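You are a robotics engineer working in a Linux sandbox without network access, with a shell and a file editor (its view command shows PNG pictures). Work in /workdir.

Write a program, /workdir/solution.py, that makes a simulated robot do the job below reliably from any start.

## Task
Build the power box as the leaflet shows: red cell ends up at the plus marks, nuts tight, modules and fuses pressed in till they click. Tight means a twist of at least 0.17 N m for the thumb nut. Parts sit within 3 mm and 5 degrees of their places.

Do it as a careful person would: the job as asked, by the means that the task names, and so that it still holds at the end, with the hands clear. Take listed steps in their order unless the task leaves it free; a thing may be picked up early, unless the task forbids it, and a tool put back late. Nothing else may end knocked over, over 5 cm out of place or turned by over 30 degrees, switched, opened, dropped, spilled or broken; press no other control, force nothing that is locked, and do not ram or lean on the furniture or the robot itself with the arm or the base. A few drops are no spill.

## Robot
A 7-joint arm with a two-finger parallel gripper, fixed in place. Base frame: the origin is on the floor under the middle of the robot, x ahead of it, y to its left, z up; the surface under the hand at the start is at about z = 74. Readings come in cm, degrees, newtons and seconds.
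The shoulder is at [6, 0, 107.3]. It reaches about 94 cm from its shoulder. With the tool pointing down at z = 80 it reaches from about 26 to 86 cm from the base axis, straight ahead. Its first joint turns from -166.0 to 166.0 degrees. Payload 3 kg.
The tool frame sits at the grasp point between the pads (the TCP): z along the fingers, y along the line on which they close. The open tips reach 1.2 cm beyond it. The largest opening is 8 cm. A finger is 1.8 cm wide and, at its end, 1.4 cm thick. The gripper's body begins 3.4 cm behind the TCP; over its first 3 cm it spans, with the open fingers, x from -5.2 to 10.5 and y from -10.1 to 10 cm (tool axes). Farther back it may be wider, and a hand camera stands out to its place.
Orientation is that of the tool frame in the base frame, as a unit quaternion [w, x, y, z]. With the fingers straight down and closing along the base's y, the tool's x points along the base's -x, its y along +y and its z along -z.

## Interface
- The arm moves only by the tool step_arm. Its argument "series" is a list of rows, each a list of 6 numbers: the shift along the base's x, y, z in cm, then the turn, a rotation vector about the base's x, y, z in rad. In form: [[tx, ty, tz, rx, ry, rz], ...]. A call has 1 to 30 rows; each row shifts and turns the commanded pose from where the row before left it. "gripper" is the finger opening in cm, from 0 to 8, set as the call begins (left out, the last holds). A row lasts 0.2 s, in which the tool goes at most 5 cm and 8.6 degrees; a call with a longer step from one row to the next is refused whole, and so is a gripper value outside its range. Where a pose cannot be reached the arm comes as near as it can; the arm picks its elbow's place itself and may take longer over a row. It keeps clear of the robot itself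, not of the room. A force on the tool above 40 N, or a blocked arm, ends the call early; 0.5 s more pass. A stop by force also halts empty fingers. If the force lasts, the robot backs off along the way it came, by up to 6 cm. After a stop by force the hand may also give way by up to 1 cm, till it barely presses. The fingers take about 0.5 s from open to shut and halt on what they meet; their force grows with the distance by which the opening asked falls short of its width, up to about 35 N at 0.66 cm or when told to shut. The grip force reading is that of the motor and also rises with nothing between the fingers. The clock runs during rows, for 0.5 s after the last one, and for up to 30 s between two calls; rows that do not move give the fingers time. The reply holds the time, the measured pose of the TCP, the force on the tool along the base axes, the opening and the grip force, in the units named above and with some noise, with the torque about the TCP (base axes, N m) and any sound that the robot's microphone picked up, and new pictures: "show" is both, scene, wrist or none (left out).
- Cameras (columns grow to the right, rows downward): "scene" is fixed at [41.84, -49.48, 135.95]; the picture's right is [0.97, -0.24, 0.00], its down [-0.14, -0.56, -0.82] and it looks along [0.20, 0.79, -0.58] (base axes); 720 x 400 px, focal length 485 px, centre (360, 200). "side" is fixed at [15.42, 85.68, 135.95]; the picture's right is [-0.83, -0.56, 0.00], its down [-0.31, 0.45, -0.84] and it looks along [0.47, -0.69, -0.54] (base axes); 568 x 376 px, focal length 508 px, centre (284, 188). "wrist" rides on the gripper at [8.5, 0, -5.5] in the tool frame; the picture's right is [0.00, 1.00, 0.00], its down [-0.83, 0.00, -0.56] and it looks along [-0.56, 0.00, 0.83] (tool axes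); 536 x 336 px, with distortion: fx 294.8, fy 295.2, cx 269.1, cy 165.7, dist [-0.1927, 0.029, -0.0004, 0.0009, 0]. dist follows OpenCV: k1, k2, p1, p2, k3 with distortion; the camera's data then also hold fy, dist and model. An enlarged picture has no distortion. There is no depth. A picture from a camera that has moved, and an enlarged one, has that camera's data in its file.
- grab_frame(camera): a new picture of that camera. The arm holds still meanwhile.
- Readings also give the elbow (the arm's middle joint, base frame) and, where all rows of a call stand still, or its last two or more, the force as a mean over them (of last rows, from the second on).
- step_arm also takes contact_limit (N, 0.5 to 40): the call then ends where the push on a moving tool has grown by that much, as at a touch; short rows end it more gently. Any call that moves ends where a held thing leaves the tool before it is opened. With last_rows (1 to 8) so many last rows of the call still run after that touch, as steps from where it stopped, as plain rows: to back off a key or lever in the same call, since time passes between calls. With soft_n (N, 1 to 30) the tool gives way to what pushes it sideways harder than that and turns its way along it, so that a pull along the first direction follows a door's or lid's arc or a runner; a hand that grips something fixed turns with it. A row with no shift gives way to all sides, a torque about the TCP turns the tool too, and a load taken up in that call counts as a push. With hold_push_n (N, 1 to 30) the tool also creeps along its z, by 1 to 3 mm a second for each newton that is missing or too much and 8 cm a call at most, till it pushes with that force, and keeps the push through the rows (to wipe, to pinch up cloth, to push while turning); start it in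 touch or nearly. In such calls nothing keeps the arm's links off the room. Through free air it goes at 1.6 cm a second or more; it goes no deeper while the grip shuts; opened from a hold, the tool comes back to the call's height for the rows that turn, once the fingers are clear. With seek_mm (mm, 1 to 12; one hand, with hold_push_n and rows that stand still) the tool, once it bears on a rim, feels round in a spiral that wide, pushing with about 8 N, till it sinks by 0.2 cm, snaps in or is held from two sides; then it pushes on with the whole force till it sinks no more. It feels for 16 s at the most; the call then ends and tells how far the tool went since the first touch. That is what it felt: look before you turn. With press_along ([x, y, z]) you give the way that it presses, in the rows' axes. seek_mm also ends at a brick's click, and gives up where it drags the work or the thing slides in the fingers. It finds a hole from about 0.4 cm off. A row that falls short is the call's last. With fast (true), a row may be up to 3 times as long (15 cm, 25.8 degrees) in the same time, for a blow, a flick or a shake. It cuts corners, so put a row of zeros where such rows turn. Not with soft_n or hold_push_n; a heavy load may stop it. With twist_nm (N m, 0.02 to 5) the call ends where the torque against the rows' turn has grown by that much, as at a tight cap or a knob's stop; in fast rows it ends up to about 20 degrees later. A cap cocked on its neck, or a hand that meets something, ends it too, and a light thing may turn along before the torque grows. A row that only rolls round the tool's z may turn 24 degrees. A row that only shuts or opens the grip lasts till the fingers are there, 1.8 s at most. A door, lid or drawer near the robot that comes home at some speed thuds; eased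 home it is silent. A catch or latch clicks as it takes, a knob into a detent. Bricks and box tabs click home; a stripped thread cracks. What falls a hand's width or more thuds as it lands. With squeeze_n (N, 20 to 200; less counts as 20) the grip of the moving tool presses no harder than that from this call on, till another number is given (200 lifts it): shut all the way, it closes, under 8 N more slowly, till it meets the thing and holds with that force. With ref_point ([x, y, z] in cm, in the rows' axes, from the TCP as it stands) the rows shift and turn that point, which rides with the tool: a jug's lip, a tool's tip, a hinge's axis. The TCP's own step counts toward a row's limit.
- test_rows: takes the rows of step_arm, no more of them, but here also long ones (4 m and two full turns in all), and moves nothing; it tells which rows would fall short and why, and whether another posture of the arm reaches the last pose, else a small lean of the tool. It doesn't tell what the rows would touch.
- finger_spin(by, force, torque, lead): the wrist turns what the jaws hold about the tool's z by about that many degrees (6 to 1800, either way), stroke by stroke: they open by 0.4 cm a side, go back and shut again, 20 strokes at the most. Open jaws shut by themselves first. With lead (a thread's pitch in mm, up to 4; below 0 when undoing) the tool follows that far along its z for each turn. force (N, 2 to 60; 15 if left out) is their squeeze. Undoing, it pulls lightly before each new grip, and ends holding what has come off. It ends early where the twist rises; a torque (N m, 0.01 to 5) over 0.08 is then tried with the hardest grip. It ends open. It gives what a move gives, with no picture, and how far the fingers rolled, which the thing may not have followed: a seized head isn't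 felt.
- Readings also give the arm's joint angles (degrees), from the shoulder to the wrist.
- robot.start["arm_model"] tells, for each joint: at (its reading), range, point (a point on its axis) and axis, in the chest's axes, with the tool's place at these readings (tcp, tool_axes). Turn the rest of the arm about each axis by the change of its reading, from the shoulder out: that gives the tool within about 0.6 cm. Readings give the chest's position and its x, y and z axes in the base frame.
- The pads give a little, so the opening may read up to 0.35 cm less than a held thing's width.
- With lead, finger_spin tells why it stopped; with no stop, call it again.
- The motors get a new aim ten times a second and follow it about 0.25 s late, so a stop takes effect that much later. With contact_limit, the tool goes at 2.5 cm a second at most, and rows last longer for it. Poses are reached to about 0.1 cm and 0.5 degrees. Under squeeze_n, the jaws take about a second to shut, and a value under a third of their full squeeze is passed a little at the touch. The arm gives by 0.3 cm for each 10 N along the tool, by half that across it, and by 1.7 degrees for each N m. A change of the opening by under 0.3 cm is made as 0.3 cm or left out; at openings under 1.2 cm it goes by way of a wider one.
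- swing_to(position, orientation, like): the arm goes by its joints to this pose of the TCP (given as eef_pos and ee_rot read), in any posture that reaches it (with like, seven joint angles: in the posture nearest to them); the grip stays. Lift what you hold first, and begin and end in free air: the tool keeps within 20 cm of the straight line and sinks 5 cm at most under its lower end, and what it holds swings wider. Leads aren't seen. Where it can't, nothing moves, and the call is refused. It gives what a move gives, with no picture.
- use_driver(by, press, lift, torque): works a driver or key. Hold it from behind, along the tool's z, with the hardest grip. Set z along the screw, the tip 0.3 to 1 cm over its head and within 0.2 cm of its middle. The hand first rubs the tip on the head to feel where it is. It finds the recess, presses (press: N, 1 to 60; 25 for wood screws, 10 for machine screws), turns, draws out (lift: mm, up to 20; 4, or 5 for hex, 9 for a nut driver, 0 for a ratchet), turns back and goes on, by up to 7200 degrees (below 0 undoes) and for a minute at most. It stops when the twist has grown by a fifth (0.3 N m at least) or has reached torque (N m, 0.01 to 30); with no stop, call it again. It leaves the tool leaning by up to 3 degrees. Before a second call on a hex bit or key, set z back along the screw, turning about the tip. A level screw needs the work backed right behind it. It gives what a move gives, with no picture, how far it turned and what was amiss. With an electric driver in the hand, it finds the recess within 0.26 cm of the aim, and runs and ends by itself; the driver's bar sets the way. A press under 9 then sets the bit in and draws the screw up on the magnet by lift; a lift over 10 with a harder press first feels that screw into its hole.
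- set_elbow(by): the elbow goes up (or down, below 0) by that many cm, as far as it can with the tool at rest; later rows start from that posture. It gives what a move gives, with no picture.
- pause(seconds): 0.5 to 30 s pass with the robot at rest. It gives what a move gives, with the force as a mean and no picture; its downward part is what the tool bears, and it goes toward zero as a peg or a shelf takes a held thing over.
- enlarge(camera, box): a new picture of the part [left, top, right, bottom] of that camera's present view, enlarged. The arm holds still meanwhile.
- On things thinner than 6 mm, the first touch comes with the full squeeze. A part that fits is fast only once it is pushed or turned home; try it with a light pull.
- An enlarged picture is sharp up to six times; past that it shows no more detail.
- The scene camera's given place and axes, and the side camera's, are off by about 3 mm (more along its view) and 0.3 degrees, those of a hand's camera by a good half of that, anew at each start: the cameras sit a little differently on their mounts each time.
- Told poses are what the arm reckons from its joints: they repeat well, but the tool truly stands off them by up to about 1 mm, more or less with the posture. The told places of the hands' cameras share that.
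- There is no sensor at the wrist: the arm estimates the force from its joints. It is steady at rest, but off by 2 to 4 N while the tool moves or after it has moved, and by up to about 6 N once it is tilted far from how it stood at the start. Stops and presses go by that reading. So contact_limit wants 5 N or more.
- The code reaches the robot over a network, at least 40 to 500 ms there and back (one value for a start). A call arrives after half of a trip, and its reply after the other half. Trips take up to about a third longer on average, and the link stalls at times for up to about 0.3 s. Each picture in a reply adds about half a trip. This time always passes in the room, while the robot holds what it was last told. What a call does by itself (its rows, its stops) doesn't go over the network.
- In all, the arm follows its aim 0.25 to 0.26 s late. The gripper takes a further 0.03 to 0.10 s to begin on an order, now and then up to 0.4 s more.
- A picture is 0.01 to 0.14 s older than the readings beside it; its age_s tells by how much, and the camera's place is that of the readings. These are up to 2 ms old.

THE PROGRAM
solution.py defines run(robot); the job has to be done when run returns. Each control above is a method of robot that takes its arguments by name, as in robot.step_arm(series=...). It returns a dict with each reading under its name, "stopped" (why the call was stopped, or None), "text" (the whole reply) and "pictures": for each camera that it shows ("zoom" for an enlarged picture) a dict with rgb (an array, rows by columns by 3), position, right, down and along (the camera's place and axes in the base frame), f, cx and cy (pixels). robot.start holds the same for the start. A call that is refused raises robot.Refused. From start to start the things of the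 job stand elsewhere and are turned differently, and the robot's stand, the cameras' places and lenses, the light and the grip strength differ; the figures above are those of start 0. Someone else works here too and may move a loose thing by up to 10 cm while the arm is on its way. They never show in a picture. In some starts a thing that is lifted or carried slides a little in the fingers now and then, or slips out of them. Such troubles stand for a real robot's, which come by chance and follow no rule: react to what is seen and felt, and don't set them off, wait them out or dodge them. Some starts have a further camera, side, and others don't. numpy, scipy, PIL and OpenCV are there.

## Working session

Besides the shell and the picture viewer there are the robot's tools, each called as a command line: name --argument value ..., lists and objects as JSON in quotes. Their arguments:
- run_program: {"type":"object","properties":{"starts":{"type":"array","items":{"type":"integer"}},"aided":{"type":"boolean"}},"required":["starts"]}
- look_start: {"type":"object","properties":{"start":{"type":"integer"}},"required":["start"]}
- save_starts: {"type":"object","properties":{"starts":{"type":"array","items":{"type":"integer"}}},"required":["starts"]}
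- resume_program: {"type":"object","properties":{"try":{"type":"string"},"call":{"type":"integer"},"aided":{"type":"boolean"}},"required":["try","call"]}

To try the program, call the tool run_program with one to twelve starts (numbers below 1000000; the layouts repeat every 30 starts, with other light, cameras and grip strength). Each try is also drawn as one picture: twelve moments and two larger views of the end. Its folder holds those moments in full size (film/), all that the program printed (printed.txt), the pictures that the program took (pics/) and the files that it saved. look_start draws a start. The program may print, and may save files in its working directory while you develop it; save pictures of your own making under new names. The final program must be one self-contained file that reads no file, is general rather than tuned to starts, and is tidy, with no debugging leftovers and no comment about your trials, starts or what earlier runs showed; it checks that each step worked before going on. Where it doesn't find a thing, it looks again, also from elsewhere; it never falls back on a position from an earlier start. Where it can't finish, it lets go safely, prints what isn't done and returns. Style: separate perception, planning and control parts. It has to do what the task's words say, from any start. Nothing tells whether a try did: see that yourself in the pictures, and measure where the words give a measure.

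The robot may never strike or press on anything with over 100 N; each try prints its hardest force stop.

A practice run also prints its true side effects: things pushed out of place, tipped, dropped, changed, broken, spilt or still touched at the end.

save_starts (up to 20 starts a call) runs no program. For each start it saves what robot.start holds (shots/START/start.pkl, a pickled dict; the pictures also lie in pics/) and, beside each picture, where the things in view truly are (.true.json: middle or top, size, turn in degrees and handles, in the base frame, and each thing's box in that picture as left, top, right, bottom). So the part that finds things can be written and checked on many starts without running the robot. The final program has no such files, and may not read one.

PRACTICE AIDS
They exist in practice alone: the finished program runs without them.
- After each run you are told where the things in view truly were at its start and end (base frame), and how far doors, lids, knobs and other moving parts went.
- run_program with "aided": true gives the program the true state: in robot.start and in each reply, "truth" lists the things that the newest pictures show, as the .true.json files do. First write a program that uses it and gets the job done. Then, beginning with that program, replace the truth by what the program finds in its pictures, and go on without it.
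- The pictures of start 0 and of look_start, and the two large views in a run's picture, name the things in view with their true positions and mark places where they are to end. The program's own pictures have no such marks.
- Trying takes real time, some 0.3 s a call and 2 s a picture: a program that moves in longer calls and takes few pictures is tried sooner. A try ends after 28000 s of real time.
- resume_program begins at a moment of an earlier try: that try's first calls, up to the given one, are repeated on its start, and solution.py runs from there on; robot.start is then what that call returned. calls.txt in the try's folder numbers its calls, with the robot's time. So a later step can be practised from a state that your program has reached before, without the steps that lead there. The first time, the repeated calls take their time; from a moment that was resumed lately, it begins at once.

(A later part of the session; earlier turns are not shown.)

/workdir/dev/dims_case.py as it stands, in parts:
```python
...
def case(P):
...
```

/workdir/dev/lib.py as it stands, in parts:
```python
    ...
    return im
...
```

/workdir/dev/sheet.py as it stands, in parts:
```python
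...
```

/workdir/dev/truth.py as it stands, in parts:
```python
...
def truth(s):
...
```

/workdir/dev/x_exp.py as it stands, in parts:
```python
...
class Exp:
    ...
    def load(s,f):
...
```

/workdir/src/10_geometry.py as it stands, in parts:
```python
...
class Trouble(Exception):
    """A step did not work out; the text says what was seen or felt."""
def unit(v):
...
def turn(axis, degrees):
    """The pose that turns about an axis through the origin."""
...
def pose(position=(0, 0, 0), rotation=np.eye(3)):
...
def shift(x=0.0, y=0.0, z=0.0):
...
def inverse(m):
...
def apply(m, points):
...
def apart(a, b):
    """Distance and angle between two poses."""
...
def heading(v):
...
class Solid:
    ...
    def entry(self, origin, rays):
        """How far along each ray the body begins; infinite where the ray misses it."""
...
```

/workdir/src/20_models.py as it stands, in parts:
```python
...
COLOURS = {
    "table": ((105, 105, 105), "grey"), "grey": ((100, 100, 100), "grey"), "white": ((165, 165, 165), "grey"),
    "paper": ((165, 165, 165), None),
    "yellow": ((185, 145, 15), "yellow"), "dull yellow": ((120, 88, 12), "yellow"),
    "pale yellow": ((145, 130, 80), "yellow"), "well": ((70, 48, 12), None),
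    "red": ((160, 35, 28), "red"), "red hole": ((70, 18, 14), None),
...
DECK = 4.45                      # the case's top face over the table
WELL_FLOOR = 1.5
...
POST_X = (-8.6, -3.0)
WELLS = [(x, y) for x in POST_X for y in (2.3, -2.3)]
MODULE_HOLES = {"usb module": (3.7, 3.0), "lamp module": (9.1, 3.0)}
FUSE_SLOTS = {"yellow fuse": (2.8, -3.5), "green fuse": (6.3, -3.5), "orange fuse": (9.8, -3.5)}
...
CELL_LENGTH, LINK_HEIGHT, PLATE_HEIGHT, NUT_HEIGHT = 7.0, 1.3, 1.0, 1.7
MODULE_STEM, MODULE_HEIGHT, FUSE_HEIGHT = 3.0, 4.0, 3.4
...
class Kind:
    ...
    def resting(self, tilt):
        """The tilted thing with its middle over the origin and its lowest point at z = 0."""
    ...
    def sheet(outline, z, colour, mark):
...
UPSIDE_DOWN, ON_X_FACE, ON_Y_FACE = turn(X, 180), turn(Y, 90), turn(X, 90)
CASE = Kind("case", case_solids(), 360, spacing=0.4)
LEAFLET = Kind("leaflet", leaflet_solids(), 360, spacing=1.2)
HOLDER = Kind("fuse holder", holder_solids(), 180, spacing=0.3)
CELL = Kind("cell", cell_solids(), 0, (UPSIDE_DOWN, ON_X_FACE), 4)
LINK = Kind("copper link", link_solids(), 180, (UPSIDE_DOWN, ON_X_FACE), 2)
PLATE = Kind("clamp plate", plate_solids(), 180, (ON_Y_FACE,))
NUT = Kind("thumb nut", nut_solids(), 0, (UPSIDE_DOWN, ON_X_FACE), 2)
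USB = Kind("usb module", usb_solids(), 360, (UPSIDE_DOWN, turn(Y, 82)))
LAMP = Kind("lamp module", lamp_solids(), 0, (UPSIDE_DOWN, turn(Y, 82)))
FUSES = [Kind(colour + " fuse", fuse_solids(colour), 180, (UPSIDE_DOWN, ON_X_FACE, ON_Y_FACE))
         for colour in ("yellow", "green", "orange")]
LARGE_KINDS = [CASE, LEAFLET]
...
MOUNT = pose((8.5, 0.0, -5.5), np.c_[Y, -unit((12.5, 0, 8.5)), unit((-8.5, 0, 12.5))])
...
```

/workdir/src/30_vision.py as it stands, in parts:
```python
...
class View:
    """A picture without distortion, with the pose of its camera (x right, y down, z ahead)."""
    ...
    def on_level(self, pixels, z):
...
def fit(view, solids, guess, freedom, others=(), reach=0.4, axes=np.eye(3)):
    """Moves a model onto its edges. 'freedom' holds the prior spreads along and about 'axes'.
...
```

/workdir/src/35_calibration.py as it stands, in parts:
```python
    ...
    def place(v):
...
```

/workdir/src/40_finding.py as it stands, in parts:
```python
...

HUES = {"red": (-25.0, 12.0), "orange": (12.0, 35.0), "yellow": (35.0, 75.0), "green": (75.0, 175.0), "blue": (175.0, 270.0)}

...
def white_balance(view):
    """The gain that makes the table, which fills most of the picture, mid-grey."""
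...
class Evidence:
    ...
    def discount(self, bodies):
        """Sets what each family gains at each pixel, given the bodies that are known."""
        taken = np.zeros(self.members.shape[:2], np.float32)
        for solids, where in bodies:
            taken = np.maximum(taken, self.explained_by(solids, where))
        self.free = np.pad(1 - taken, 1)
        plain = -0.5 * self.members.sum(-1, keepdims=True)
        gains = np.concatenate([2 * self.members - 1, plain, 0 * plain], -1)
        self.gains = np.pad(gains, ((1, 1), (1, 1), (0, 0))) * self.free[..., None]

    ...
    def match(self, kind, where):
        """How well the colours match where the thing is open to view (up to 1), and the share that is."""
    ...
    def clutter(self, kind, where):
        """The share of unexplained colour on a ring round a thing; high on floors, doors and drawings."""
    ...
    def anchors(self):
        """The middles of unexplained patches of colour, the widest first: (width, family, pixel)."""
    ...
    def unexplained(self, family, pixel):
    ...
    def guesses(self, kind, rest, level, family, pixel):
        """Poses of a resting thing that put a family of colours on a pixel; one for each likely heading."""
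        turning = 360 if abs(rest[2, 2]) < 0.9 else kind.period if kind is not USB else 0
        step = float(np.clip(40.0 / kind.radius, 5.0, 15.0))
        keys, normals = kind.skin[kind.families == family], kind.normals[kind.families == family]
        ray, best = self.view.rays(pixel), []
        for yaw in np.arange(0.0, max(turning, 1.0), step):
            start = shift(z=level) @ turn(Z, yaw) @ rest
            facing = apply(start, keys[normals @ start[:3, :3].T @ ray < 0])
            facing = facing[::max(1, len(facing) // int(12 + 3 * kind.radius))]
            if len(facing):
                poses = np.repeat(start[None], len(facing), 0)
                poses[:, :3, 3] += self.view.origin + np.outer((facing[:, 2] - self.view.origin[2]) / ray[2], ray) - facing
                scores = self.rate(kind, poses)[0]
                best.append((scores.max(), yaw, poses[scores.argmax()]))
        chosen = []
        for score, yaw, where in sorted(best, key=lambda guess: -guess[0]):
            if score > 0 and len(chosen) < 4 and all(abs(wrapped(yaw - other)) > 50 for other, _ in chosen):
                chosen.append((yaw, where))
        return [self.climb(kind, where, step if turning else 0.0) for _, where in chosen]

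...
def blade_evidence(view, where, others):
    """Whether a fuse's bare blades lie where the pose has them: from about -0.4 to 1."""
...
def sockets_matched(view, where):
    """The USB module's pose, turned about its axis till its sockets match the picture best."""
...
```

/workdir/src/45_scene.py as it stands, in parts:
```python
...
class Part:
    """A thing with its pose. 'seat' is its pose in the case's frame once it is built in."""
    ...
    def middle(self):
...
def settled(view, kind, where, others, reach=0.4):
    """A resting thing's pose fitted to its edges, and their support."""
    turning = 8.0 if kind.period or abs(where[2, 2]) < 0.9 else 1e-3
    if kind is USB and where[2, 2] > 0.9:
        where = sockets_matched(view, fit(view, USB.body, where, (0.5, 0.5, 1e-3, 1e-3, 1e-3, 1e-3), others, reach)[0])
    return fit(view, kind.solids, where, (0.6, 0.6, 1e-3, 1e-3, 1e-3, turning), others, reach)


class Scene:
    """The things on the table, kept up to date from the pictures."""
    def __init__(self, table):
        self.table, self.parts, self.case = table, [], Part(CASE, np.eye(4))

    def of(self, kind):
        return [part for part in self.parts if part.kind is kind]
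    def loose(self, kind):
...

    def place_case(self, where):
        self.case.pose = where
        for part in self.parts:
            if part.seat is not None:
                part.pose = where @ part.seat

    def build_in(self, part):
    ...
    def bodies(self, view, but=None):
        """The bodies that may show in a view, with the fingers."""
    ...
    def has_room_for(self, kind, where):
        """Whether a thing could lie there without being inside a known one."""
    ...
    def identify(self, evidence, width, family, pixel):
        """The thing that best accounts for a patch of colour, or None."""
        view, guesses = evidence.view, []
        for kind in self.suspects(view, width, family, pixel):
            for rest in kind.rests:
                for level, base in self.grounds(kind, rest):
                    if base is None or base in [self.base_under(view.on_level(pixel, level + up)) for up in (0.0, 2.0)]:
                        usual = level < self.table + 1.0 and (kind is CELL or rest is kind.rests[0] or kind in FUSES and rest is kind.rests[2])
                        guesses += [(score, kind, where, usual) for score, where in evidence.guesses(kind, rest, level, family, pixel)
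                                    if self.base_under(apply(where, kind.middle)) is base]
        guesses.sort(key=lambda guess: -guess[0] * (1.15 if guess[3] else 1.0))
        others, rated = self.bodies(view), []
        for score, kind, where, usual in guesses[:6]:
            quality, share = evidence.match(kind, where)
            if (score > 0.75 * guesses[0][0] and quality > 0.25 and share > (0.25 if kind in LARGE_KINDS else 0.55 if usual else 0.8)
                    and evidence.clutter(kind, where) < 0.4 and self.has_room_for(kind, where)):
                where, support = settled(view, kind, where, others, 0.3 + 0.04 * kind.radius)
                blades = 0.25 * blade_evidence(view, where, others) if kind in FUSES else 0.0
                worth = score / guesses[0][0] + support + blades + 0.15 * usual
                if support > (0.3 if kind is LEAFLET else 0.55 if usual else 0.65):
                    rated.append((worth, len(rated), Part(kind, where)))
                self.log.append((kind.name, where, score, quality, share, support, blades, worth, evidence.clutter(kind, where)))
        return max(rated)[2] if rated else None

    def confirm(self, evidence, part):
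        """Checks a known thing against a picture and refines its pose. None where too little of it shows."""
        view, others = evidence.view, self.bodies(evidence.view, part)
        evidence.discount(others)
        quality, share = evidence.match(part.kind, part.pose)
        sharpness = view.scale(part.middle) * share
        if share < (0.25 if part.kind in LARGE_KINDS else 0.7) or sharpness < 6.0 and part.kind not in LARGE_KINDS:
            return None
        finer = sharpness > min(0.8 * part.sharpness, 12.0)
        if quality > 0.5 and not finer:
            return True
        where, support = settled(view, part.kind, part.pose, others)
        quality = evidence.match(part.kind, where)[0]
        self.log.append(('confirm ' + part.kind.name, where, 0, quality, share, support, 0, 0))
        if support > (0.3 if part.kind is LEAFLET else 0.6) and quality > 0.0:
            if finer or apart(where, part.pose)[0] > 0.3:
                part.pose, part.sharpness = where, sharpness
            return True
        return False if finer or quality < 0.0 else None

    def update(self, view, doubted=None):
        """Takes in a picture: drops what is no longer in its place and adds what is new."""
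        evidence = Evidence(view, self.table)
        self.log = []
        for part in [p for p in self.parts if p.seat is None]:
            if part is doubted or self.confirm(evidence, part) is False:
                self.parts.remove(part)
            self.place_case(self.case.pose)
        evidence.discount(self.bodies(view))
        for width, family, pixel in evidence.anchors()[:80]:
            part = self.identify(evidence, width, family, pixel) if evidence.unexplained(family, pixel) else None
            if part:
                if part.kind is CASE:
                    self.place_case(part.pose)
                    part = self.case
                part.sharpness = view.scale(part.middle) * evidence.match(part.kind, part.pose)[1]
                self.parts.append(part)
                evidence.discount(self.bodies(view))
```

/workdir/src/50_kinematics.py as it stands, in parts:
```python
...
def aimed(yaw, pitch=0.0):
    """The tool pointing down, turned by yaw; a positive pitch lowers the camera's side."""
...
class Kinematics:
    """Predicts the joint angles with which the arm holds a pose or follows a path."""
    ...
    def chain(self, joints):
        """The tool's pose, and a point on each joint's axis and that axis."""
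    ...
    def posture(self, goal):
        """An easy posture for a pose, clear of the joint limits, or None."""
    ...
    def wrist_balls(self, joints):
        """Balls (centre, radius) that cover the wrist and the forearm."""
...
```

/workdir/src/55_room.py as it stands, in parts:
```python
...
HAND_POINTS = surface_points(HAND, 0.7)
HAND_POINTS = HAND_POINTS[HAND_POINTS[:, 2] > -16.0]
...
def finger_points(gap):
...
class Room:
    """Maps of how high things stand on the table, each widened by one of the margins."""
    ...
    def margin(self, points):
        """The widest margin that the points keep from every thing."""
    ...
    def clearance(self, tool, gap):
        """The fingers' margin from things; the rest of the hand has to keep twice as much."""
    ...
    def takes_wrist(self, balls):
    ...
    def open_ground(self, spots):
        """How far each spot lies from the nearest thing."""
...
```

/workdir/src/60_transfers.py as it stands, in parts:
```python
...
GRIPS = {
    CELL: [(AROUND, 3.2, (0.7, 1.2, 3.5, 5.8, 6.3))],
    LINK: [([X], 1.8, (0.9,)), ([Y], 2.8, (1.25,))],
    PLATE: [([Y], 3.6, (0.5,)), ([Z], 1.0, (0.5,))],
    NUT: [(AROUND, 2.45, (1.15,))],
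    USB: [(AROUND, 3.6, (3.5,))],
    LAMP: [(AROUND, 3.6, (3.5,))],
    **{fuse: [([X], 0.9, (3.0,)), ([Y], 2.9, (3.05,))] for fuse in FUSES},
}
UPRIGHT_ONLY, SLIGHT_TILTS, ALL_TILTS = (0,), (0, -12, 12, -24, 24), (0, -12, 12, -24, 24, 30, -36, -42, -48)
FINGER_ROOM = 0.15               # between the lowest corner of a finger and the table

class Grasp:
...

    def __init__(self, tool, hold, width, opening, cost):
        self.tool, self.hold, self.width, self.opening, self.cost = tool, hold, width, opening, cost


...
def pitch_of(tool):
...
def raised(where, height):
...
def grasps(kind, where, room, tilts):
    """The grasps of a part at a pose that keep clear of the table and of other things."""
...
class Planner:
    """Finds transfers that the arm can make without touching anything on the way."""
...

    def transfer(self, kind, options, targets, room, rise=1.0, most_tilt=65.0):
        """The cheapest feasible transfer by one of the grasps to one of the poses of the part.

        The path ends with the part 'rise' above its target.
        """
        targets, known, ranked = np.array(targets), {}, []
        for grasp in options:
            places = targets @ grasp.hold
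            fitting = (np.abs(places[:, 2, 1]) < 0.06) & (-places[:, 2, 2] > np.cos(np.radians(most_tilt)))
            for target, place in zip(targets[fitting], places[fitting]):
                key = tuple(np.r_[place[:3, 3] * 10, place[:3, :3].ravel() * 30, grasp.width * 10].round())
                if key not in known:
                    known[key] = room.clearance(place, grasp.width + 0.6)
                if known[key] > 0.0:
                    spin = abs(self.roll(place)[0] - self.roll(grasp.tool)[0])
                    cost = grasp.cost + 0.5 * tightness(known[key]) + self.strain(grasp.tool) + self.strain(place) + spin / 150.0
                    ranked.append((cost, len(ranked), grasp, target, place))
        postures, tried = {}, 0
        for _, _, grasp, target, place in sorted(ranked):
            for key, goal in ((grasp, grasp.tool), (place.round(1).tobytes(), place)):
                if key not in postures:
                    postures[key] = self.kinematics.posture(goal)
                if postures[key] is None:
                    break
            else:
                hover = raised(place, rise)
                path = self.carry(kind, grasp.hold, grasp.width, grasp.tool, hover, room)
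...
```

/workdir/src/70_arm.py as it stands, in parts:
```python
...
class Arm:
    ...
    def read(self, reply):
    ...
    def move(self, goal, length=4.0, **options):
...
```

View /workdir/view/d8.png

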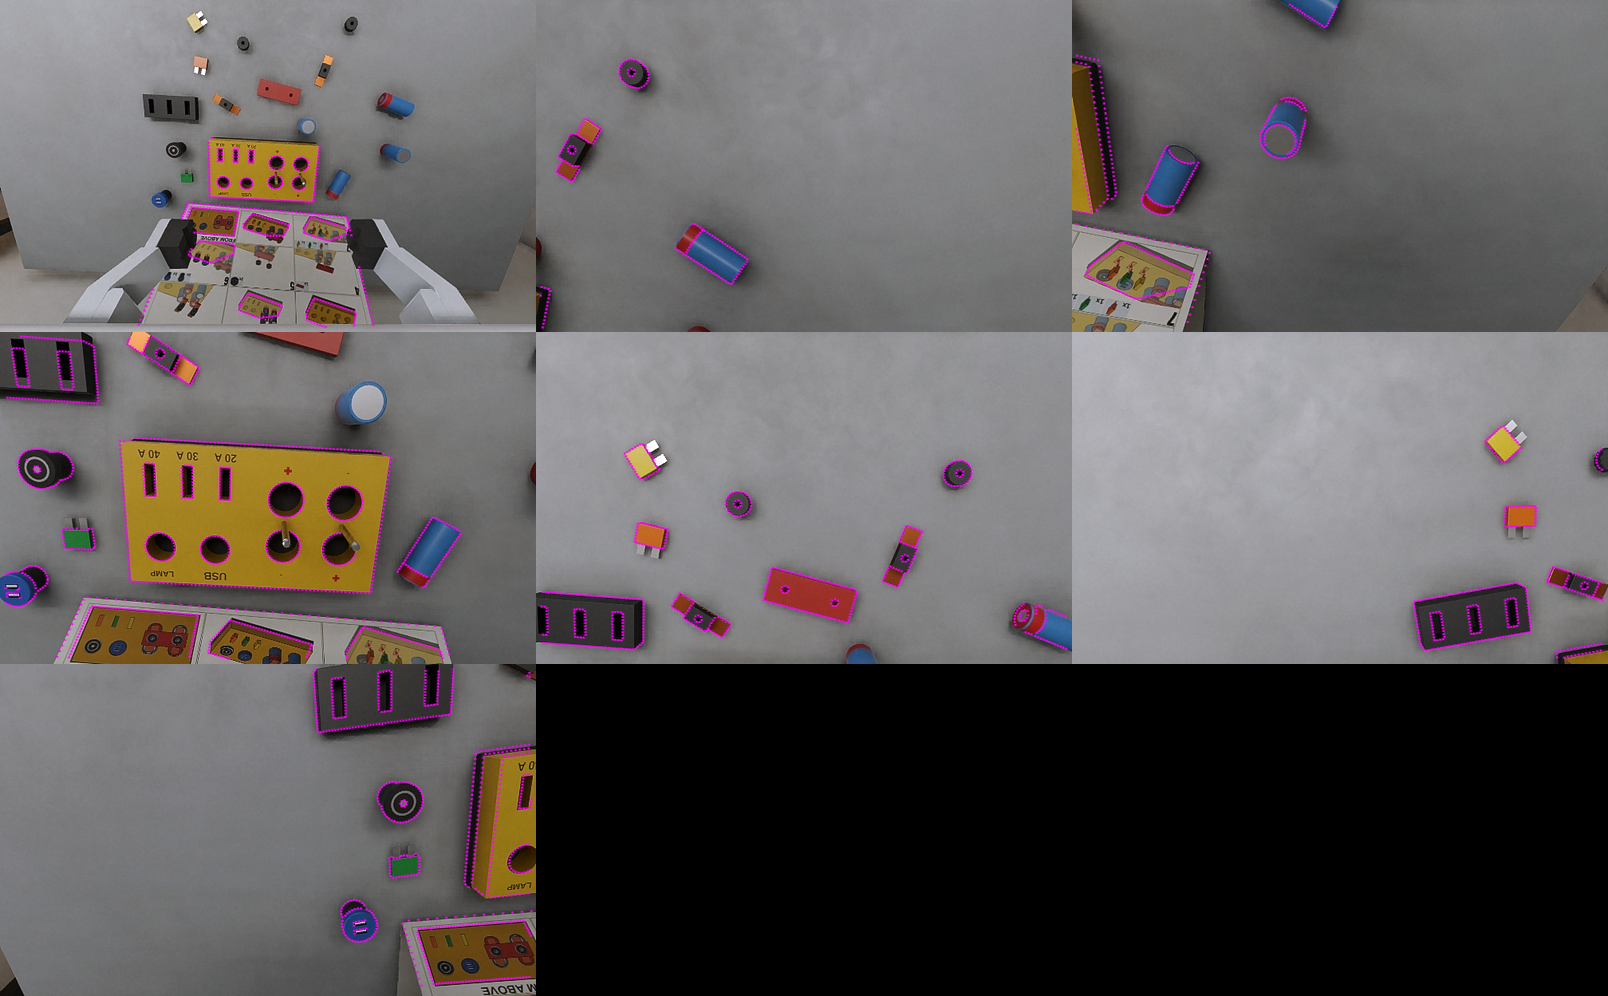

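```bash
cd /workdir && python3 - <<'E'
s=open('src/45_scene.py').read()
a=s.index("        others, rated = self.bodies(view), []"); b=s.index("    def confirm(")
s=s[:a]+'''        others, rated, fits = self.bodies(view), [], 0
        for score, kind, where, usual in guesses[:16]:
            quality, share = evidence.match(kind, where)
            if fits == 7 or rated and score < 0.75 * rated[0][1]:
                break
            if (quality > (0.15 if usual else 0.45) and share > (0.25 if kind in LARGE_KINDS else 0.55 if usual else 0.8)
                    and evidence.clutter(kind, where) < 0.4 and self.has_room_for(kind, where)):
                where, support = settled(view, kind, where, others, 0.3 + 0.04 * kind.radius)
                blades = 0.25 * blade_evidence(view, where, others) if kind in FUSES else 0.0
                fits += 1
                if support > (0.3 if kind is LEAFLET else 0.55 if usual else 0.65):
                    rated.append((score / guesses[0][0] + support + blades + 0.15 * usual, score, Part(kind, where)))
                self.log.append((kind.name, where, score, quality, share, support, blades, evidence.clutter(kind, where)))
        return max(rated, key=lambda entry: entry[0])[2] if rated else None

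'''+s[b:]
s=s.replace('''        for width, family, pixel in evidence.anchors()[:80]:
            part = self.identify(evidence, width, family, pixel) if evidence.unexplained(family, pixel) else None
''','''        tried = []
        for width, family, pixel in evidence.anchors()[:80]:
            spot = view.on_level(pixel, self.table)
            if not evidence.unexplained(family, pixel) or any(f == family and np.linalg.norm(s - spot) < 2.5 for f, s in tried):
                continue
            tried.append((family, spot))
            part = self.identify(evidence, width, family, pixel)
''')
open('src/45_scene.py','w').write(s)
s=open('src/40_finding.py').read()
s=s.replace('"yellow": (35.0, 75.0)','"yellow": (33.0, 75.0)')
s=s.replace("len(facing) // int(12 + 3 * kind.radius))]","len(facing) // int(12 + 3 * kind.radius if turning else 100))]")
s=s.replace("plain = -0.5 * self.members.sum(-1, keepdims=True)","plain = -0.5 * self.members.max(-1, keepdims=True)")
open('src/40_finding.py','w').write(s)
E
python3 dev/t_det.py 0,3,6,8,12,13,18 | cut -c1-400 | sed "s/'fuse holder', 'clamp plate', 'cell', 'usb module', 'copper link', 'lamp module', 'thumb nut', 'yellow fuse', 'green fuse', 'orange fuse'/SMALL/" | awk '{ if ($2==5) print; else printf "%s ", $3}'
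```

```text
0.9 1.5 0.9 2.2 0.8 0.8 0 5 0.8 missing [] ['EXTRA thumb nut[[51.0, 34.0, 75.0], [51.0, 23.0, 75.0], [38.0, -50.0, 75.0]]']
0.8 2.5 1.9 1.6 0.8 0.8 3 5 1.5 missing [] []
0.9 1.4 1.6 1.5 1.0 0.5 6 5 0.3 missing [] []
1.5 1.2 1.5 2.8 1.1 0.3 8 5 0.3 missing [] []
0.7 1.1 1.0 1.8 0.7 0.4 12 5 0.7 missing [] ['BAD case d0.41 tilt 0/0 dy 0', 'BAD cell d0.46 tilt 90/90 dy 0', 'BAD copper link d0.43 tilt 0/0 dy 0', 'BAD green fuse d0.45 tilt 90/90 dy 0', 'BAD orange fuse d0.41 tilt 90/90 dy 0']
0.8 1.9 1.2 1.6 0.8 0.6 13 5 1.5 missing [] ['BAD green fuse d0.47 tilt 90/90 dy 0', 'EXTRA thumb nut[[64.0, 29.0, 75.0], [51.0, 12.0, 75.0], [38.0, -50.0, 75.0]]']
0.8 1.3 1.2 1.9 1.2 0.6 18 5 0.8 missing [] []
```

```bash
cd /workdir && grep -l "snap" runs/*/printed.txt; for r in 020 021 024; do ls runs/${r}_start0/printed.txt >/dev/null 2>&1 && grep -B12 -A4 "snap" runs/${r}_start0/printed.txt | cut -c1-170 | head -40; done; grep -h -A12 "fingers rolled" runs/01*/printed.txt | cut -c1-400 | head -20
```

```text
runs/020_start0/printed.txt
runs/021_start0/printed.txt
runs/022_start0/printed.txt
 touch at 6.71 [2.2, 0.0, 2.3] stopped in row 9: th []
 press 6.71 [1.0, -0.3, 5.8] []
 press 6.7 [-0.6, -0.6, 9.8] []
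 press 6.67 [-2.2, -0.8, 13.3] []
 press 6.62 [-3.4, -1.2, 16.2] []
 press 6.53 [-5.4, -2.2, 19.7] []
 press 6.45 [-5.8, -2.2, 21.4] []
 press 5.84 [-5.3, -1.0, 12.4] []
 press 5.66 [-5.1, -0.1, 14.0] ['heard: snap']
 press 5.54 [-6.8, 0.4, 15.3] []
 press 5.53 [-10.9, 0.0, 19.9] []
   true-est (tool axes) [-0.02, -0.05, -0.12] tilt 0 z [75.5, 79.5] yaw -51.0
 touch at 7.97 [0.3, 0.1, 1.1] stopped in row 3: th []
(['1.99 times; it has an f, cx and cy of its own'], [([68.7, 15.8, 79.4], 54)])
 touch at 6.74 [1.8, -0.5, 2.1] stopped in row 8: th []
(['stopped in row 8: the force on the tool changed by as much as was asked; the commanded pos'], [([68.7, 15.8, 79.4], 54)])
 press 6.73 [0.5, -0.7, 5.3] ([], [([68.7, 15.8, 79.4], 54)])
 press 6.73 [-1.2, -1.1, 9.3] ([], [([68.7, 15.8, 79.4], 54)])
 press 6.69 [-2.9, -1.1, 13.1] ([], [([68.7, 15.8, 79.4], 54)])
 press 6.6 [-3.6, -0.8, 16.0] ([], [([68.7, 15.8, 79.4], 54)])
 press 6.51 [-7.9, -1.3, 20.3] ([], [([68.7, 15.8, 79.4], 54)])
 press 6.48 [-9.3, -0.8, 22.5] ([], [([68.7, 15.8, 79.4], 54)])
 press 5.83 [-6.0, 1.9, 13.9] ([], [([68.7, 15.8, 79.4], 54)])
 press 5.62 [-6.2, 2.1, 14.0] (['heard: snap'], [([68.7, 15.8, 79.4], 53)])
 press 5.57 [-8.9, 1.7, 16.3] ([], [([68.7, 15.8, 79.4], 53)])
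 press 5.55 [-10.6, 1.4, 19.5] ([], [([68.8, 15.8, 79.4], 53)])
([], [([68.8, 15.8, 79.4], 53)]) time: 749.0
eef_pos: [69.91, 10.51, 83.72]
0.0 0.0 [0.6, 0.2, 0.0] 273.6 275.9 ['mean force: [0.56, 0.22, 0.05]', 'torque: [-0.12, 0.13, 0.03]', 'fingers rolled: 0.0', 'strokes: 0', 'stopped: the jaws are shut, and hold nothing']
   true-est (tool axes) [13.69, -2.84, 11.35] tilt 0 z [74.0, 75.7] yaw -38.0
0.0 0.0 [0.6, 0.3, 0.1] 275.9 278.1 ['mean force: [0.55, 0.25, 0.07]', 'torque: [-0.12, 0.13, 0.03]', 'fingers rolled: 0.0', 'strokes: 0', 'stopped: the jaws are shut, and hold nothing']
   true-est (tool axes) [13.69, -2.84, 11.35] tilt 0 z [74.0, 75.7] yaw -38.0
0.0 0.0 [0.6, 0.2, 0.0] 278.1 280.4 ['mean force: [0.54, 0.24, 0.04]', 'torque: [-0.12, 0.13, 0.03]', 'fingers rolled: 0.0', 'strokes: 0', 'stopped: the jaws are shut, and hold nothing']
   true-est (tool axes) [13.69, -2.84, 11.35] tilt 0 z [74.0, 75.7] yaw -38.0
0.0 0.0 [0.5, 0.2, 0.0] 280.4 282.7 ['mean force: [0.52, 0.19, 0.03]', 'torque: [-0.13, 0.12, 0.03]', 'fingers rolled: 0.0', 'strokes: 0', 'stopped: the jaws are shut, and hold nothing']
   true-est (tool axes) [13.69, -2.84, 11.35] tilt 0 z [74.0, 75.7] yaw -38.0
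--
-0.26 3.5 [0.6, 0.0, 0.8] 281.9 331.3 ['mean force: [0.68, -0.01, 0.81]', 'torque: [0.03, -0.17, -0.13]', 'fingers rolled: 720.0', 'strokes: 6']
   true-est (tool axes) [-0.02, -0.08, 0.18] tilt 0 z [85.2, 86.9] yaw 76.0
-0.16 3.5 [1.9, 0.2, -1.1] 331.3 379.6 ['mean force: [1.3, 0.03, -0.92]', 'torque: [-0.12, 0.16, -0.06]', 'fingers rolled: 720.0', 'strokes: 6']
   true-est (tool axes) [0.07, -0.07, 0.38] tilt 0 z [85.0, 86.7] yaw 75.0
-0.29 3.5 [0.3, -0.5, 0.0] 379.6 429.6 ['mean force: [0.17, -0.5, -0.08]', 'torque: [-0.02, -0.13, -0.07]', 'fingers rolled: 720.0', 'strokes: 6']
   true-est (tool axes) [0.06, -0.08, 0.58] tilt 0 z [84.8, 86.5] yaw 74.0
-0.04 3.5 [1.0, -1.1, -0.3] 429.6 453.5 ['mean force: [0.97, -1.19, -0.4]', 'torque: [0.14, -0.02, -0.04]', 'fingers rolled: 114.0', 'strokes: 4', 'stopped: the twist at the wrist rose to the torque asked for']
   true-est (tool axes) [0.1, 0.02, 0.58] tilt 0 z [84.8, 86.5] yaw -44.0
--
0.3 3.47 [1.6, -0.6, -0.1] ['torque: [0.09, 0.05, -0.01]', 'fingers rolled: 1.0', 'strokes: 2', 'stopped: the twist at the wrist rose to the torque asked for'] [(-81.0, 79.8), (-49.0, 85.6)]
0.4 3.47 [1.3, -1.5, 0.1] ['torque: [0.12, 0.01, 0.06]', 'fingers rolled: 2.0', 'strokes: 2', 'stopped: the twist at the wrist rose to the torque asked for'] [(-81.0, 79.8), (-56.0, 85.6)]
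```

```bash
cd /workdir && python3 - <<'E'
import pickle,numpy as np
for f in ('runs/009_start0/cal.pkl',):
    d=pickle.load(open(f,'rb'))
    print(type(d),len(d))
    for e in (d if isinstance(d,list) else d[0]):
        try:
            z=[x for x in e if isinstance(x,dict) and 'rgb' in x][0]
            print([x for x in e if not isinstance(x,(dict,list,np.ndarray))],z['f'],z['cx'],z['cy'],np.round(z['position'],1),np.round(z['along'],2))
        except Exception as ex: print(ex)
s=pickle.load(open('shots/0/start.pkl','rb')); print(s['arm_model']['range'], s.keys(), {k:v for k,v in s['pictures']['wrist'].items() if k!='rgb'})
E
grep -h -i "heard" runs/*/printed.txt | grep -o "heard[^']*" | sort | uniq -c; tail -5 runs/025_start0/calls.txt
```

```text
<class 'list'> 17
['case'] 426.9 268.9 193.2 [37.  13.9 95.5] [ 0.85  0.15 -0.51]
['case'] 426.9 268.9 193.2 [ 61.7  18.2 103.7] [ 0.16  0.03 -0.99]
['case'] 426.9 268.9 193.2 [ 65.   19.2 107. ] [-0.05 -0.01 -1.  ]
['case'] 426.9 268.9 193.2 [ 62.  15. 107.] [-0.01  0.06 -1.  ]
['case'] 426.9 268.9 193.2 [ 56.5  45.8 100.5] [ 0.15 -0.87 -0.47]
['case'] 426.9 268.9 193.2 [ 48.2  26.2 102.3] [ 0.58 -0.33 -0.75]
['case'] 426.9 268.9 193.2 [ 66.1  -8.7 100.5] [-0.15  0.87 -0.47]
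['case'] 426.9 268.9 193.2 [ 60.6  22.2 107. ] [ 0.01 -0.05 -1.  ]
['fingers'] 341.5 269.3 55.3 [ 36.7  17.  108.2] [ 0.65  0.12 -0.75]
['fingers'] 514.1 268.9 -20.3 [ 36.7  17.  108.2] [ 0.65  0.12 -0.75]
['fingers'] 688.2 268.7 -96.9 [ 36.7  17.  108.2] [ 0.65  0.12 -0.75]
['fingers'] 1091.5 268.8 -236.4 [ 36.7  17.  108.2] [ 0.65  0.12 -0.75]
['thumb nut'] 2251.4 268.8 167.6 [30.7 12.3 90.7] [ 0.74  0.16 -0.65]
['copper link'] 1191.7 268.6 166.5 [31.5 27.5 84.5] [ 0.7   0.29 -0.65]
['orange fuse'] 1909.6 268.7 166.9 [43.6 -4.3 84.4] [ 0.75 -0.1  -0.65]
['usb module'] 1541.1 268.5 166.8 [61.   1.8 86. ] [ 0.67 -0.35 -0.65]
['posts'] 1191.7 268.6 166.5 [41.1 18.9 95.6] [ 0.72  0.   -0.69]
[[-164.0, 164.0], [-99.0, 99.0], [-164.0, 164.0], [6.0, 174.0], [-164.0, 164.0], [-33.0, 179.0], [-209.0, 119.0]] dict_keys(['stopped', 'text', 'time', 'eef_pos', 'ee_rot', 'ft_force', 'torque', 'finger_gap', 'gripper_force', 'joint angles', 'elbow', 'chest position', 'chest axes', 'pictures', 'arm_model']) {'position': array([ 31.34,  10.04, 111.85]), 'right': array([0.0018, 1.    , 0.0028]), 'down': array([ 0.8273, -0.0031,  0.5618]), 'along': array([ 0.5618,  0.0014, -0.8273]), 'f': 294.8, 'cx': 269.1, 'cy': 165.7, 'fy': 295.2, 'dist': array([-0.1927,  0.029 , -0.0004,  0.0009,  0.    ]), 'model': 'radial', 'age_s': 0.1}
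      3 heard: snap
104 136.7 s step_arm
105 137.5 s step_arm
106 137.6 s enlarge
107 141.2 s pause
108 141.4 s enlarge
```

```bash
cd /workdir && python3 - <<'E'
s=open('src/60_transfers.py').read()
s=s.replace('''([Y], 2.9, (3.05,))] for''','''([Y], 2.9, (3.05,)), ([Z], 3.4, (1.7,))] for''')
s=s.replace('''    def transfer(self, kind, options, targets, room, rise=1.0, most_tilt=65.0):
        """The cheapest feasible transfer by one of the grasps to one of the poses of the part.

        The path ends with the part 'rise' above its target.
        """
        targets, known, ranked = np.array(targets), {}, []''','''    def transfer(self, kind, options, targets, room, rise, most_tilt=65.0):
        """The cheapest feasible transfer by one of the grasps to one of the poses of the part.

        The path ends with the part 'rise' above its target.
        """
        targets, known, ranked = np.array(targets), {}, []''')
s=s.replace('''        postures, tried = {}, 0
''','''        postures, tried = {grasp: grasp.joints for grasp in options if grasp.joints is not None}, 0
''')
s=s.replace('''    def __init__(self, tool, hold, width, opening, cost):
        self.tool, self.hold, self.width, self.opening, self.cost = tool, hold, width, opening, cost
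''','''    def __init__(self, tool, hold, width, opening, cost=0.0, joints=None):
        self.tool, self.hold, self.width, self.opening = tool, hold, width, opening
        self.cost, self.joints = cost, joints
''')
s=s.rstrip()+'''

    def swings_clear(self, start, end, gap, room):
        """Whether the hand stays well away from things while the joints turn evenly."""
        for joints in np.linspace(start, end, int(np.abs(end - start).max() / 6.0) + 2)[1:-1]:
            tool = raised(self.kinematics.chain(joints)[0], -1.5)
            if room.clearance(tool, gap) < 1.5 or not room.takes_wrist(self.kinematics.wrist_balls(joints)):
                return False
        return True

    def easy_posture(self, tool, gap, room, least):
        """A posture for a pose in which the hand keeps a clearance and the arm has room to move."""
        if room.clearance(tool, gap) < least:
            return None
        joints = self.kinematics.posture(tool)
        if joints is None or self.kinematics.margin(joints) < 10.0 or not room.takes_wrist(self.kinematics.wrist_balls(joints)):
            return None
        return joints

    def viewpoints(self, target, distance, room, turns, pitches):
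        """Tool poses and postures from which the camera sees a point over the fingers; one for each turn."""
        for yaw in turns:
            for pitch in pitches:
                tool = aimed(0.5 * heading(target) + yaw, pitch)
                camera = tool @ MOUNT
                sight = unit(camera[:3, :3] @ (0.0, -0.14, 1.0))
                reach = max(distance, (room.table + SAFE_HEIGHT + camera[2, 3] - target[2]) / -sight[2])
                tool[:3, 3] = target - reach * sight - camera[:3, 3]
                joints = self.easy_posture(tool, 8.0, room, 1.75)
                if joints is not None:
                    yield tool, joints
                    break

    def working_pose(self, point, gap, room, yaws):
        """An upright pose and its posture with the TCP at a point; leaning where that is out of reach."""
        for pitch, least in itertools.product(SLIGHT_TILTS, (1.0, 0.25)):
            for yaw in yaws:
                tool = pose(point, aimed(yaw, pitch)[:3, :3])
                joints = self.easy_posture(tool, gap, room, least)
                if joints is not None:
                    return tool, joints
        raise Trouble("the hand cannot get there")
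'''
s=s.replace("FINGER_ROOM = 0.15 ","SAFE_HEIGHT = 20.0               # of the TCP over the table, for swings\nFINGER_ROOM = 0.15 ")
open('src/60_transfers.py','w').write(s)
E
cat > src/65_steps.py <<'E'


# ======================================================================================
# Planning: the build, and the way of each part to its seat
# ======================================================================================

class Seat:
    """Where a part belongs, in the case's frame.

    The hand brings it from 'rise' above to 'proud' above that place; there it drops in, or is pressed or screwed.
    """

    def __init__(self, name, kind, place, proud, rise):
        self.name, self.kind, self.place, self.proud, self.rise = name, kind, place, proud, rise
        self.rest = kind.rests[0 if place[2, 2] > 0 else 1]

    def targets(self, case):
        return [case @ shift(z=self.proud) @ self.place @ turn(Z, yaw) for yaw in range(0, 360, self.kind.period or 15)]


def build_steps(plus_wells):
    """The leaflet's steps in their order; within a step the order is free."""
    cell_top = WELL_FLOOR + CELL_LENGTH
    plate_bottom = cell_top + LINK_HEIGHT
    cells = [Seat("a cell with its red end up", CELL, shift(*well, WELL_FLOOR), 0.7, 3.0) if well in plus_wells else
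             Seat("a cell with its red end down", CELL, shift(*well, cell_top) @ UPSIDE_DOWN, 0.7, 3.0) for well in WELLS]
    return [cells,
            [Seat("a copper link", LINK, shift(x, 0, cell_top), 0.0, 3.6) for x in POST_X],
            [Seat("the clamp plate", PLATE, shift(np.mean(POST_X), 0, plate_bottom), 0.0, 2.3)],
            [Seat("a thumb nut", NUT, shift(x, 0, plate_bottom + PLATE_HEIGHT), 0.6, 1.0) for x in POST_X],
            [Seat("the " + kind.name, kind, shift(*MODULE_HOLES[kind.name], DECK - MODULE_STEM), 1.15, 2.6) for kind in (USB, LAMP)],
            [Seat("the " + kind.name, kind, shift(*FUSE_SLOTS[kind.name], 2.5), 0.6, 2.1) for kind in FUSES]]


def quarter_turns(where, rest):
    """How many quarter turns of its own z lie between a part's pose and a way of resting."""
    return round(abs(np.degrees(np.arccos(np.clip(where[2, 2], -1, 1)) - np.arccos(np.clip(rest[2, 2], -1, 1)))) / 90)


class Strategy:
    """Chooses the next transfer: to the seat, or first to a free spot to turn the part or make room."""

    STAGING_RISE = 1.5

    def __init__(self, planner, scene):
        self.planner, self.scene = planner, scene

    def room(self, *without):
        return Room([part for part in self.scene.parts if part not in without], self.scene.table)

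    def spots(self, room, near, kind):
        """Free places on the table between the things, the best first."""
        grid = np.mgrid[40:76:2.0, -60:70:2.0].reshape(2, -1).T
        away, free = np.linalg.norm(grid, axis=1), room.open_ground(grid)
        cost = 0.08 * np.linalg.norm(grid - near[:2], axis=1) + 0.05 * np.abs(away - 60.0) - np.minimum(free - kind.radius, 5.0)
        fitting = self.scene.on_table(grid) & (away > 45.0) & (away < 74.0) & (free > kind.radius + 1.0)
        chosen = []
        for spot in grid[fitting][np.argsort(cost[fitting])]:
            if len(chosen) < 6 and all(np.linalg.norm(spot - other) > 7.0 for other in chosen):
                chosen.append(spot)
        return chosen

    def at_spot(self, spot, rest, yaws=range(0, 360, 15)):
        return [shift(*spot, self.scene.table) @ turn(Z, yaw) @ rest for yaw in yaws]

    def to_seat(self, seat, where, room):
        for tilts in (UPRIGHT_ONLY, SLIGHT_TILTS) if quarter_turns(where, seat.rest) == 0 else ():
            options = grasps(seat.kind, where, room, tilts)
            found = self.planner.transfer(seat.kind, options, seat.targets(self.scene.case.pose), room, seat.rise, 26.0)
            if found:
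                return found
        return None

    def to_turn(self, seat, where, room, spots):
        """A transfer that sets the part down a quarter turn nearer to the way it has to sit."""
        kind, left = seat.kind, quarter_turns(where, seat.rest)
        options = grasps(kind, where, room, ALL_TILTS)
        rests = [rest for rest in kind.rests if quarter_turns(rest, seat.rest) == left - 1]
        if kind.period:
            rests = [flip @ rest for rest in rests for flip in (np.eye(4),)] + [rest @ turn(Z, 180) for rest in rests]
        else:
            rests = [rest @ turn(Z, roll) for rest in rests for roll in (range(0, 360, 15) if abs(rest[2, 2]) < 0.5 else (0,))]
        for spot in spots if options and rests else ():
            found = self.planner.transfer(kind, options, [t for rest in rests for t in self.at_spot(spot, rest)], room, self.STAGING_RISE)
            if found:
                return found
        return None

    def to_open_ground(self, kind, where, options, room, spots, useful=lambda target, spot: True):
        """A transfer that sets the part down elsewhere as it lies, at a pose that is of use."""
        rest = shift(z=-apply(where, kind.corners)[:, 2].min()) @ shift(*-apply(where, kind.middle)[:2]) @ where
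        for spot in spots if options else ():
            yaws = list(range(0, 360, 30))
            while yaws:
                targets = self.at_spot(spot, rest, yaws)
                found = self.planner.transfer(kind, options, targets, room, self.STAGING_RISE)
                if found is None:
                    break
                if useful(found.target, spot):
                    return found
                yaws.pop(int(np.argmin([apart(found.target, target)[1] for target in targets])))
        return None

    def own_move(self, part, seat, room):
        """The part's next transfer, and whether that ends at the seat."""
        found = self.to_seat(seat, part.pose, room)
        if found:
            return found, True
        spots = self.spots(room, part.middle, part.kind)
        found = self.to_turn(seat, part.pose, room, spots)
        if found is None:
            found = self.to_open_ground(part.kind, part.pose, grasps(part.kind, part.pose, room, ALL_TILTS), room, spots[:3],
                                        lambda target, spot: self.to_seat(seat, target, room) or self.to_turn(seat, target, room, [spot]))
        return found, False

    def next_move(self, part, seat):
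        """The part to pick up now, its transfer, and whether that ends at the seat."""
        found, home = self.own_move(part, seat, self.room(part))
        if found:
            return part, found, home
        others = [p for p in self.scene.parts if p is not part and p.seat is None and p.kind in GRIPS]
        for other in sorted(others, key=lambda p: np.linalg.norm(p.middle - part.middle))[:3]:
            if self.own_move(part, seat, self.room(part, other))[0]:
                room = self.room(other)
                spots = [s for s in self.spots(room, other.middle, other.kind) if np.linalg.norm(s - part.middle[:2]) > 14.0]
                found = self.to_open_ground(other.kind, other.pose, grasps(other.kind, other.pose, room, ALL_TILTS), room, spots)
                if found:
                    return other, found, False
        raise Trouble(f"the hand cannot get round the {part.kind.name}")
E
python3 - <<'E'
s=open('/workdir/src/65_steps.py').read()
a=s.index("        rests = [rest for rest in kind.rests if quarter_turns"); b=s.index("        for spot in spots if options and rests")
s=s[:a]+'''        rests = [rest @ turn(Z, roll) for rest in kind.rests if quarter_turns(rest, seat.rest) == left - 1
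                 for roll in (range(0, 360, 180 if kind.period else 15) if abs(rest[2, 2]) < 0.5 else (0,))]
'''+s[b:]
open('/workdir/src/65_steps.py','w').write(s)
s=open('/workdir/src/45_scene.py').read()
s=s.replace('''        self.table, self.parts, self.case = table, [], Part(CASE, np.eye(4))
''','''        self.table, self.parts, self.case = table, [], Part(CASE, np.eye(4))
        self.footprints, self.vanished = [], []
''')
s=s.replace('''    def place_case(''','''    def on_table(self, spots):
        """Which spots lie between the places where things have been seen to rest."""
        sides = ConvexHull(np.array(self.footprints)).equations
        return (spots @ sides[:, :2].T + sides[:, 2]).max(1) < 2.0

    def forget(self, part):
        self.parts.remove(part)
        self.vanished.append(part.middle)

    def hidden_share(self, part, eye):
        """The share of a part that other things hide from a point."""
        points, hidden = apply(part.pose, part.kind.skin[::5]), False
        for other in self.parts:
            local = inverse(other.pose)
            for solid in other.kind.body if other is not part else ():
                hidden = hidden | (solid.entry(apply(local, eye), (points - eye) @ other.pose[:3, :3]) < 1.0)
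        return np.mean(hidden)

    def place_case(''')
s=s.replace('''                self.parts.remove(part)
            self.place_case''','''                self.forget(part)
            self.place_case''')
s=s.replace('''                part.pose, part.sharpness = where, sharpness
''','''                part.pose, part.sharpness = where, sharpness
            self.footprints += list(apply(where, part.kind.corners[::7])[:, :2]) * (part.kind is not LEAFLET)
''')
s=s.replace('''    if kind is USB and where[2, 2] > 0.9:
        where = sockets_matched(view, fit(view, USB.body, where, (0.5, 0.5, 1e-3, 1e-3, 1e-3, 1e-3), others, reach)[0])
''','')
s=s.replace('''                where, support = settled(view, kind, where, others, 0.3 + 0.04 * kind.radius)
''','''                if kind is USB and where[2, 2] > 0.9:
                    where = sockets_matched(view, fit(view, USB.body, where, (0.5, 0.5) + (1e-3,) * 4, others)[0])
                where, support = settled(view, kind, where, others, 0.3 + 0.04 * kind.radius)
''')
open('/workdir/src/45_scene.py','w').write(s)
E
cat > dev/t_strat.py <<'E'
import numpy; numpy.set_printoptions(suppress=True,linewidth=200)
exec(open('/workdir/dev/lib.py').read())
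from truth import truth
KN={'power box case':CASE,'battery cell':CELL,'copper link':LINK,'clamp plate':PLATE,'thumb nut':NUT,'usb module':USB,'lamp module':LAMP,'fuse holder':HOLDER,**{f.name:f for f in FUSES}}
def scene_of(T):
    sc=Scene(74.)
    for t in T:
        k=KN.get(t['name'])
        if not k: continue
        r=k.rests[0] if t['tilt']<45 else k.rests[1] if t['tilt']>135 else k.rests[2]
        p=Part(k,shift(t['centre'][0],t['centre'][1],74.0 if t['foot_top_z'][0]<74.2 else t['foot_top_z'][0])@turn(Z,t['yaw'])@r)
        if k is CASE: sc.case=p
        sc.parts.append(p); sc.footprints+=list(apply(p.pose,k.corners)[:,:2])
    sc.parts.append(Part(LEAFLET,shift(87.5,sc.case.pose[1,3],74)@turn(Z,-90)))
    return sc
def scene_seen(S):
    o,T=pickle.load(open(f'runs/010_start{S}/survey.pkl','rb')); gain=white_balance(View(o[6][0],8)); sc=Scene(74.0)
    for i in (6,0,1,2,3,4,5,0,1,2,3,4): sc.update(View(o[i][0],o[i][1],gain))
    return sc
def simulate(sc,verbose=True):
    st=pickle.load(open('/workdir/shots/0/start.pkl','rb'))
    P=Planner(Kinematics(st['arm_model'],np.array(st['chest position']))); G=Strategy(P,sc); out=[]
    for seats in build_steps([(-8.6,2.3),(-3.0,-2.3)]):
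        n=0
        while seats and n<12:
            n+=1
            pairs=sorted([(quarter_turns(p.pose,s.rest),np.linalg.norm(p.middle-sc.case.middle),i,j,p,s) for j,s in enumerate(seats) for i,p in enumerate(sc.loose(s.kind))],key=lambda e:e[:4])
            p,s=pairs[0][4:]; t=time.time()
            try: q,tr,home=G.next_move(p,s)
            except Trouble as e: out.append(f'FAIL({p.kind.name} {p.middle.round()} {time.time()-t:.0f}s)'); seats.remove(s); sc.parts.remove(p); continue
            a,b=pitch_of(tr.grasp.tool),pitch_of(tr.path[-1])
            out.append(('' if q is p else 'BLOCKER:')+q.kind.name[:2]+('H' if home else 's')+(f'[{a:.0f}>{b:.0f}]' if abs(a)+abs(b)>2 else '')+(f'({time.time()-t:.0f}s)' if time.time()-t>2 else '')+(f'c{tr.grasp.cost:.1f}' if tr.grasp.cost>2.6 else ''))
            q.pose=tr.target
            if home: q.pose=raised(q.pose,-s.proud); sc.build_in(q); seats.remove(s)
    return out
if __name__=='__main__':
    for S in sys.argv[1].split(','):
        sc=scene_seen(int(S[1:])) if S[0]=='v' else scene_of(truth(int(S)))
        t=time.time(); print(S,' '.join(simulate(sc)),round(time.time()-t),flush=True)
E
(python3 dev/t_strat.py v0,v3,v6,v8,v12,v13,v18 > /tmp/o1 2>&1 &  python3 dev/t_strat.py 2,4,5,7,10,11,16,19 > /tmp/o2 2>&1; wait); cat /tmp/o1 /tmp/o2
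```

```text
v0 ceH ceH[12>12] ces[30>-60]c4.9 ceH ces[-48>42] ceH coH cos[30>30] coH clH thH thH laH usH yeH[12>12]c4.0 ors ors[30>-60]c4.4 orH grs[30>-60] grH 5
v3 ceH ceH ces ces[-36>54]c4.7 ceH ces[30>-60] ceH coH coH[12>12] clH thH thH laH uss[12>12] usH FAIL(orange fuse [ 66. -31.  74.] 0s) yes yes[30>-60] yeH[12>12] grs[30>-60] grH 4
v6 ceH ceH ceH ces[30>-60] ceH coH coH FAIL(clamp plate [61. 11. 74.] 0s) thH thH usH laH ors ors[-48>42]c4.5 orH yes[-48>42] yeH grs[-48>42] grH 2
v8 ceH ceH FAIL(cell [79. 27. 76.] 0s) ces[30>-60] ceH coH coH clHc4.0 thH thH laH uss[12>12] usH FAIL(green fuse [ 80. -11.  74.] 0s) ors ors[30>-60] orH yes[30>-60] yeH[12>12] 3
v12 ceH ceH ces[30>-60] ceH ces[30>-60] ceH coH coH clH thH thH laH usH FAIL(orange fuse [ 58. -10.  74.] 0s) yes yes[30>-60] yeH[12>12] grs[-48>42]c4.5 grH 2
v13 ceH ceH[-24>-24] ces[-42>48]c4.8 ceH ces[30>-60] ceH coH coH[12>12] clH thH thH laH uss[24>24] usH ors[12>12] ors[30>-60] orH grs grs[30>-60]c4.4 grH yes[30>-60] yeH[-12>-12] 5
v18 ceH ceH ceH ces[-12>-12]c4.9 ces[30>-60] ceH coHc4.0 coH clH thH thH laH usH orHc4.0 yes[30>-60] yeH[-12>-12] grs[-48>42] grH 3
2 ceH ceH ceH ces ces[-42>48] ceH coH coH clH thH thH laH usH ors[30>-60]c4.4 orH yes[30>-60]c4.4 yeH[12>12] grs[30>-60] grH 2
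4 ceH ceH ces[12>12]c2.9 ces[24>24]c4.0 ces[-48>42] ceH ces[30>-60] ceH coHc4.0 coH clH thH thH laH usH ors[24>24] ors[30>-60] orH yes[30>-60] yeH[12>12] grs[-48>42] grH 4
5 ceH ces[-42>-42](4s) ceH cesc2.7 ces[30>-60]c2.7 ceH ces[-48>42] ceH coH coH clH thH thH laH usH yeH[12>12]c4.0 ors[-12>-12] ors[30>-60]c4.4 orH grs[-48>42] grH 8
7 ceH ceH ces[30>-60]c4.0 ceH ces[30>-60] ceH coH coH[24>24] clH thH thH laH usH yeH[12>12] ors[30>-60] orH grs[-48>42] grH 3
10 ceH ceH ces[12>12]c4.7 ces[-36>54] ceH ces[30>-60] ceH coH coH FAIL(clamp plate [60. 12. 74.] 0s) thH thH laH usH[24>24] yeHc4.0 ors[30>-60] orH grs[30>-60] grH 4
11 ceH ceH ceH ces[12>12] ces[-48>42]c4.8 ceH coHc4.0 coH clH thH thH laH uss[12>12] usH ors ors[30>-60] orH yes[30>-60] yeH[12>12] grs grs[30>-60] grH 5
16 ceH ceH ceH ces[-12>-12]c2.7 ces[-48>42] ceH coHc4.0 coH clH thH thH laH usH orH yes[-12>-12] yes[30>-60] yeH[24>24] grs[30>-60] grH 4
19 ceH ceH ces[-24>-24](3s) ces[30>-60]c4.7 ceH ces[-42>48] ceH coHc4.0 coH FAIL(clamp plate [53. 22. 74.] 0s) thH thH laH usH grHc4.0 FAIL(orange fuse [66.  9. 74.] 0s) FAIL(yellow fuse [70.  3. 74.] 0s) 6
```

```bash
cd /workdir && cat > /tmp/a.py <<'E'
exec(open('/workdir/dev/t_strat.py').read().split("if __name__")[0])
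def plot(sc,title):
    k=7; im=np.full((65*k,125*k//1,3),230,np.uint8)
    for p in sorted(sc.parts,key=lambda p:p.middle[2]):
        for s in p.kind.solids:
            v=apply(p.pose,s.vertices); q=np.c_[(65-v[:,1])*k,(100-v[:,0])*k]
            cv2.fillConvexPoly(im,cv2.convexHull((q*8).astype(np.int32)),COLOURS[s.colour][0] or (0,0,0),cv2.LINE_AA,3)
    cv2.putText(im,title,(5,25),0,.8,(0,0,0),2); return im
ims=[plot(scene_seen(int(S[1:])) if S[0]=='v' else scene_of(truth(int(S))),S) for S in ('v3','v6','v8','v12','10','19')]
sheet(ims,2,'view/s.png')
sc=scene_of(truth(2)); simulate(sc)
y=sc.of(FUSES[0])[0]; room=Room([p for p in sc.parts if p is not y and p.kind not in FUSES],74.)
for yaw in (0,90,180,270):
    t=sc.case.pose@shift(2.8,-3.5,6.45)@aimed(yaw); print(yaw,room.clearance(t,3.5),room.clearance(t,1.5),room.margin(apply(t,HAND_POINTS)),room.margin(apply(t,finger_points(3.5))))
E
python3 /tmp/a.py
```

```text
0 0.0 0.0 0.25 0.5
90 0.0 0.0 0.0 0.0
180 0.0 0.0 0.25 0.5
270 0.0 0.0 0.0 0.0
```

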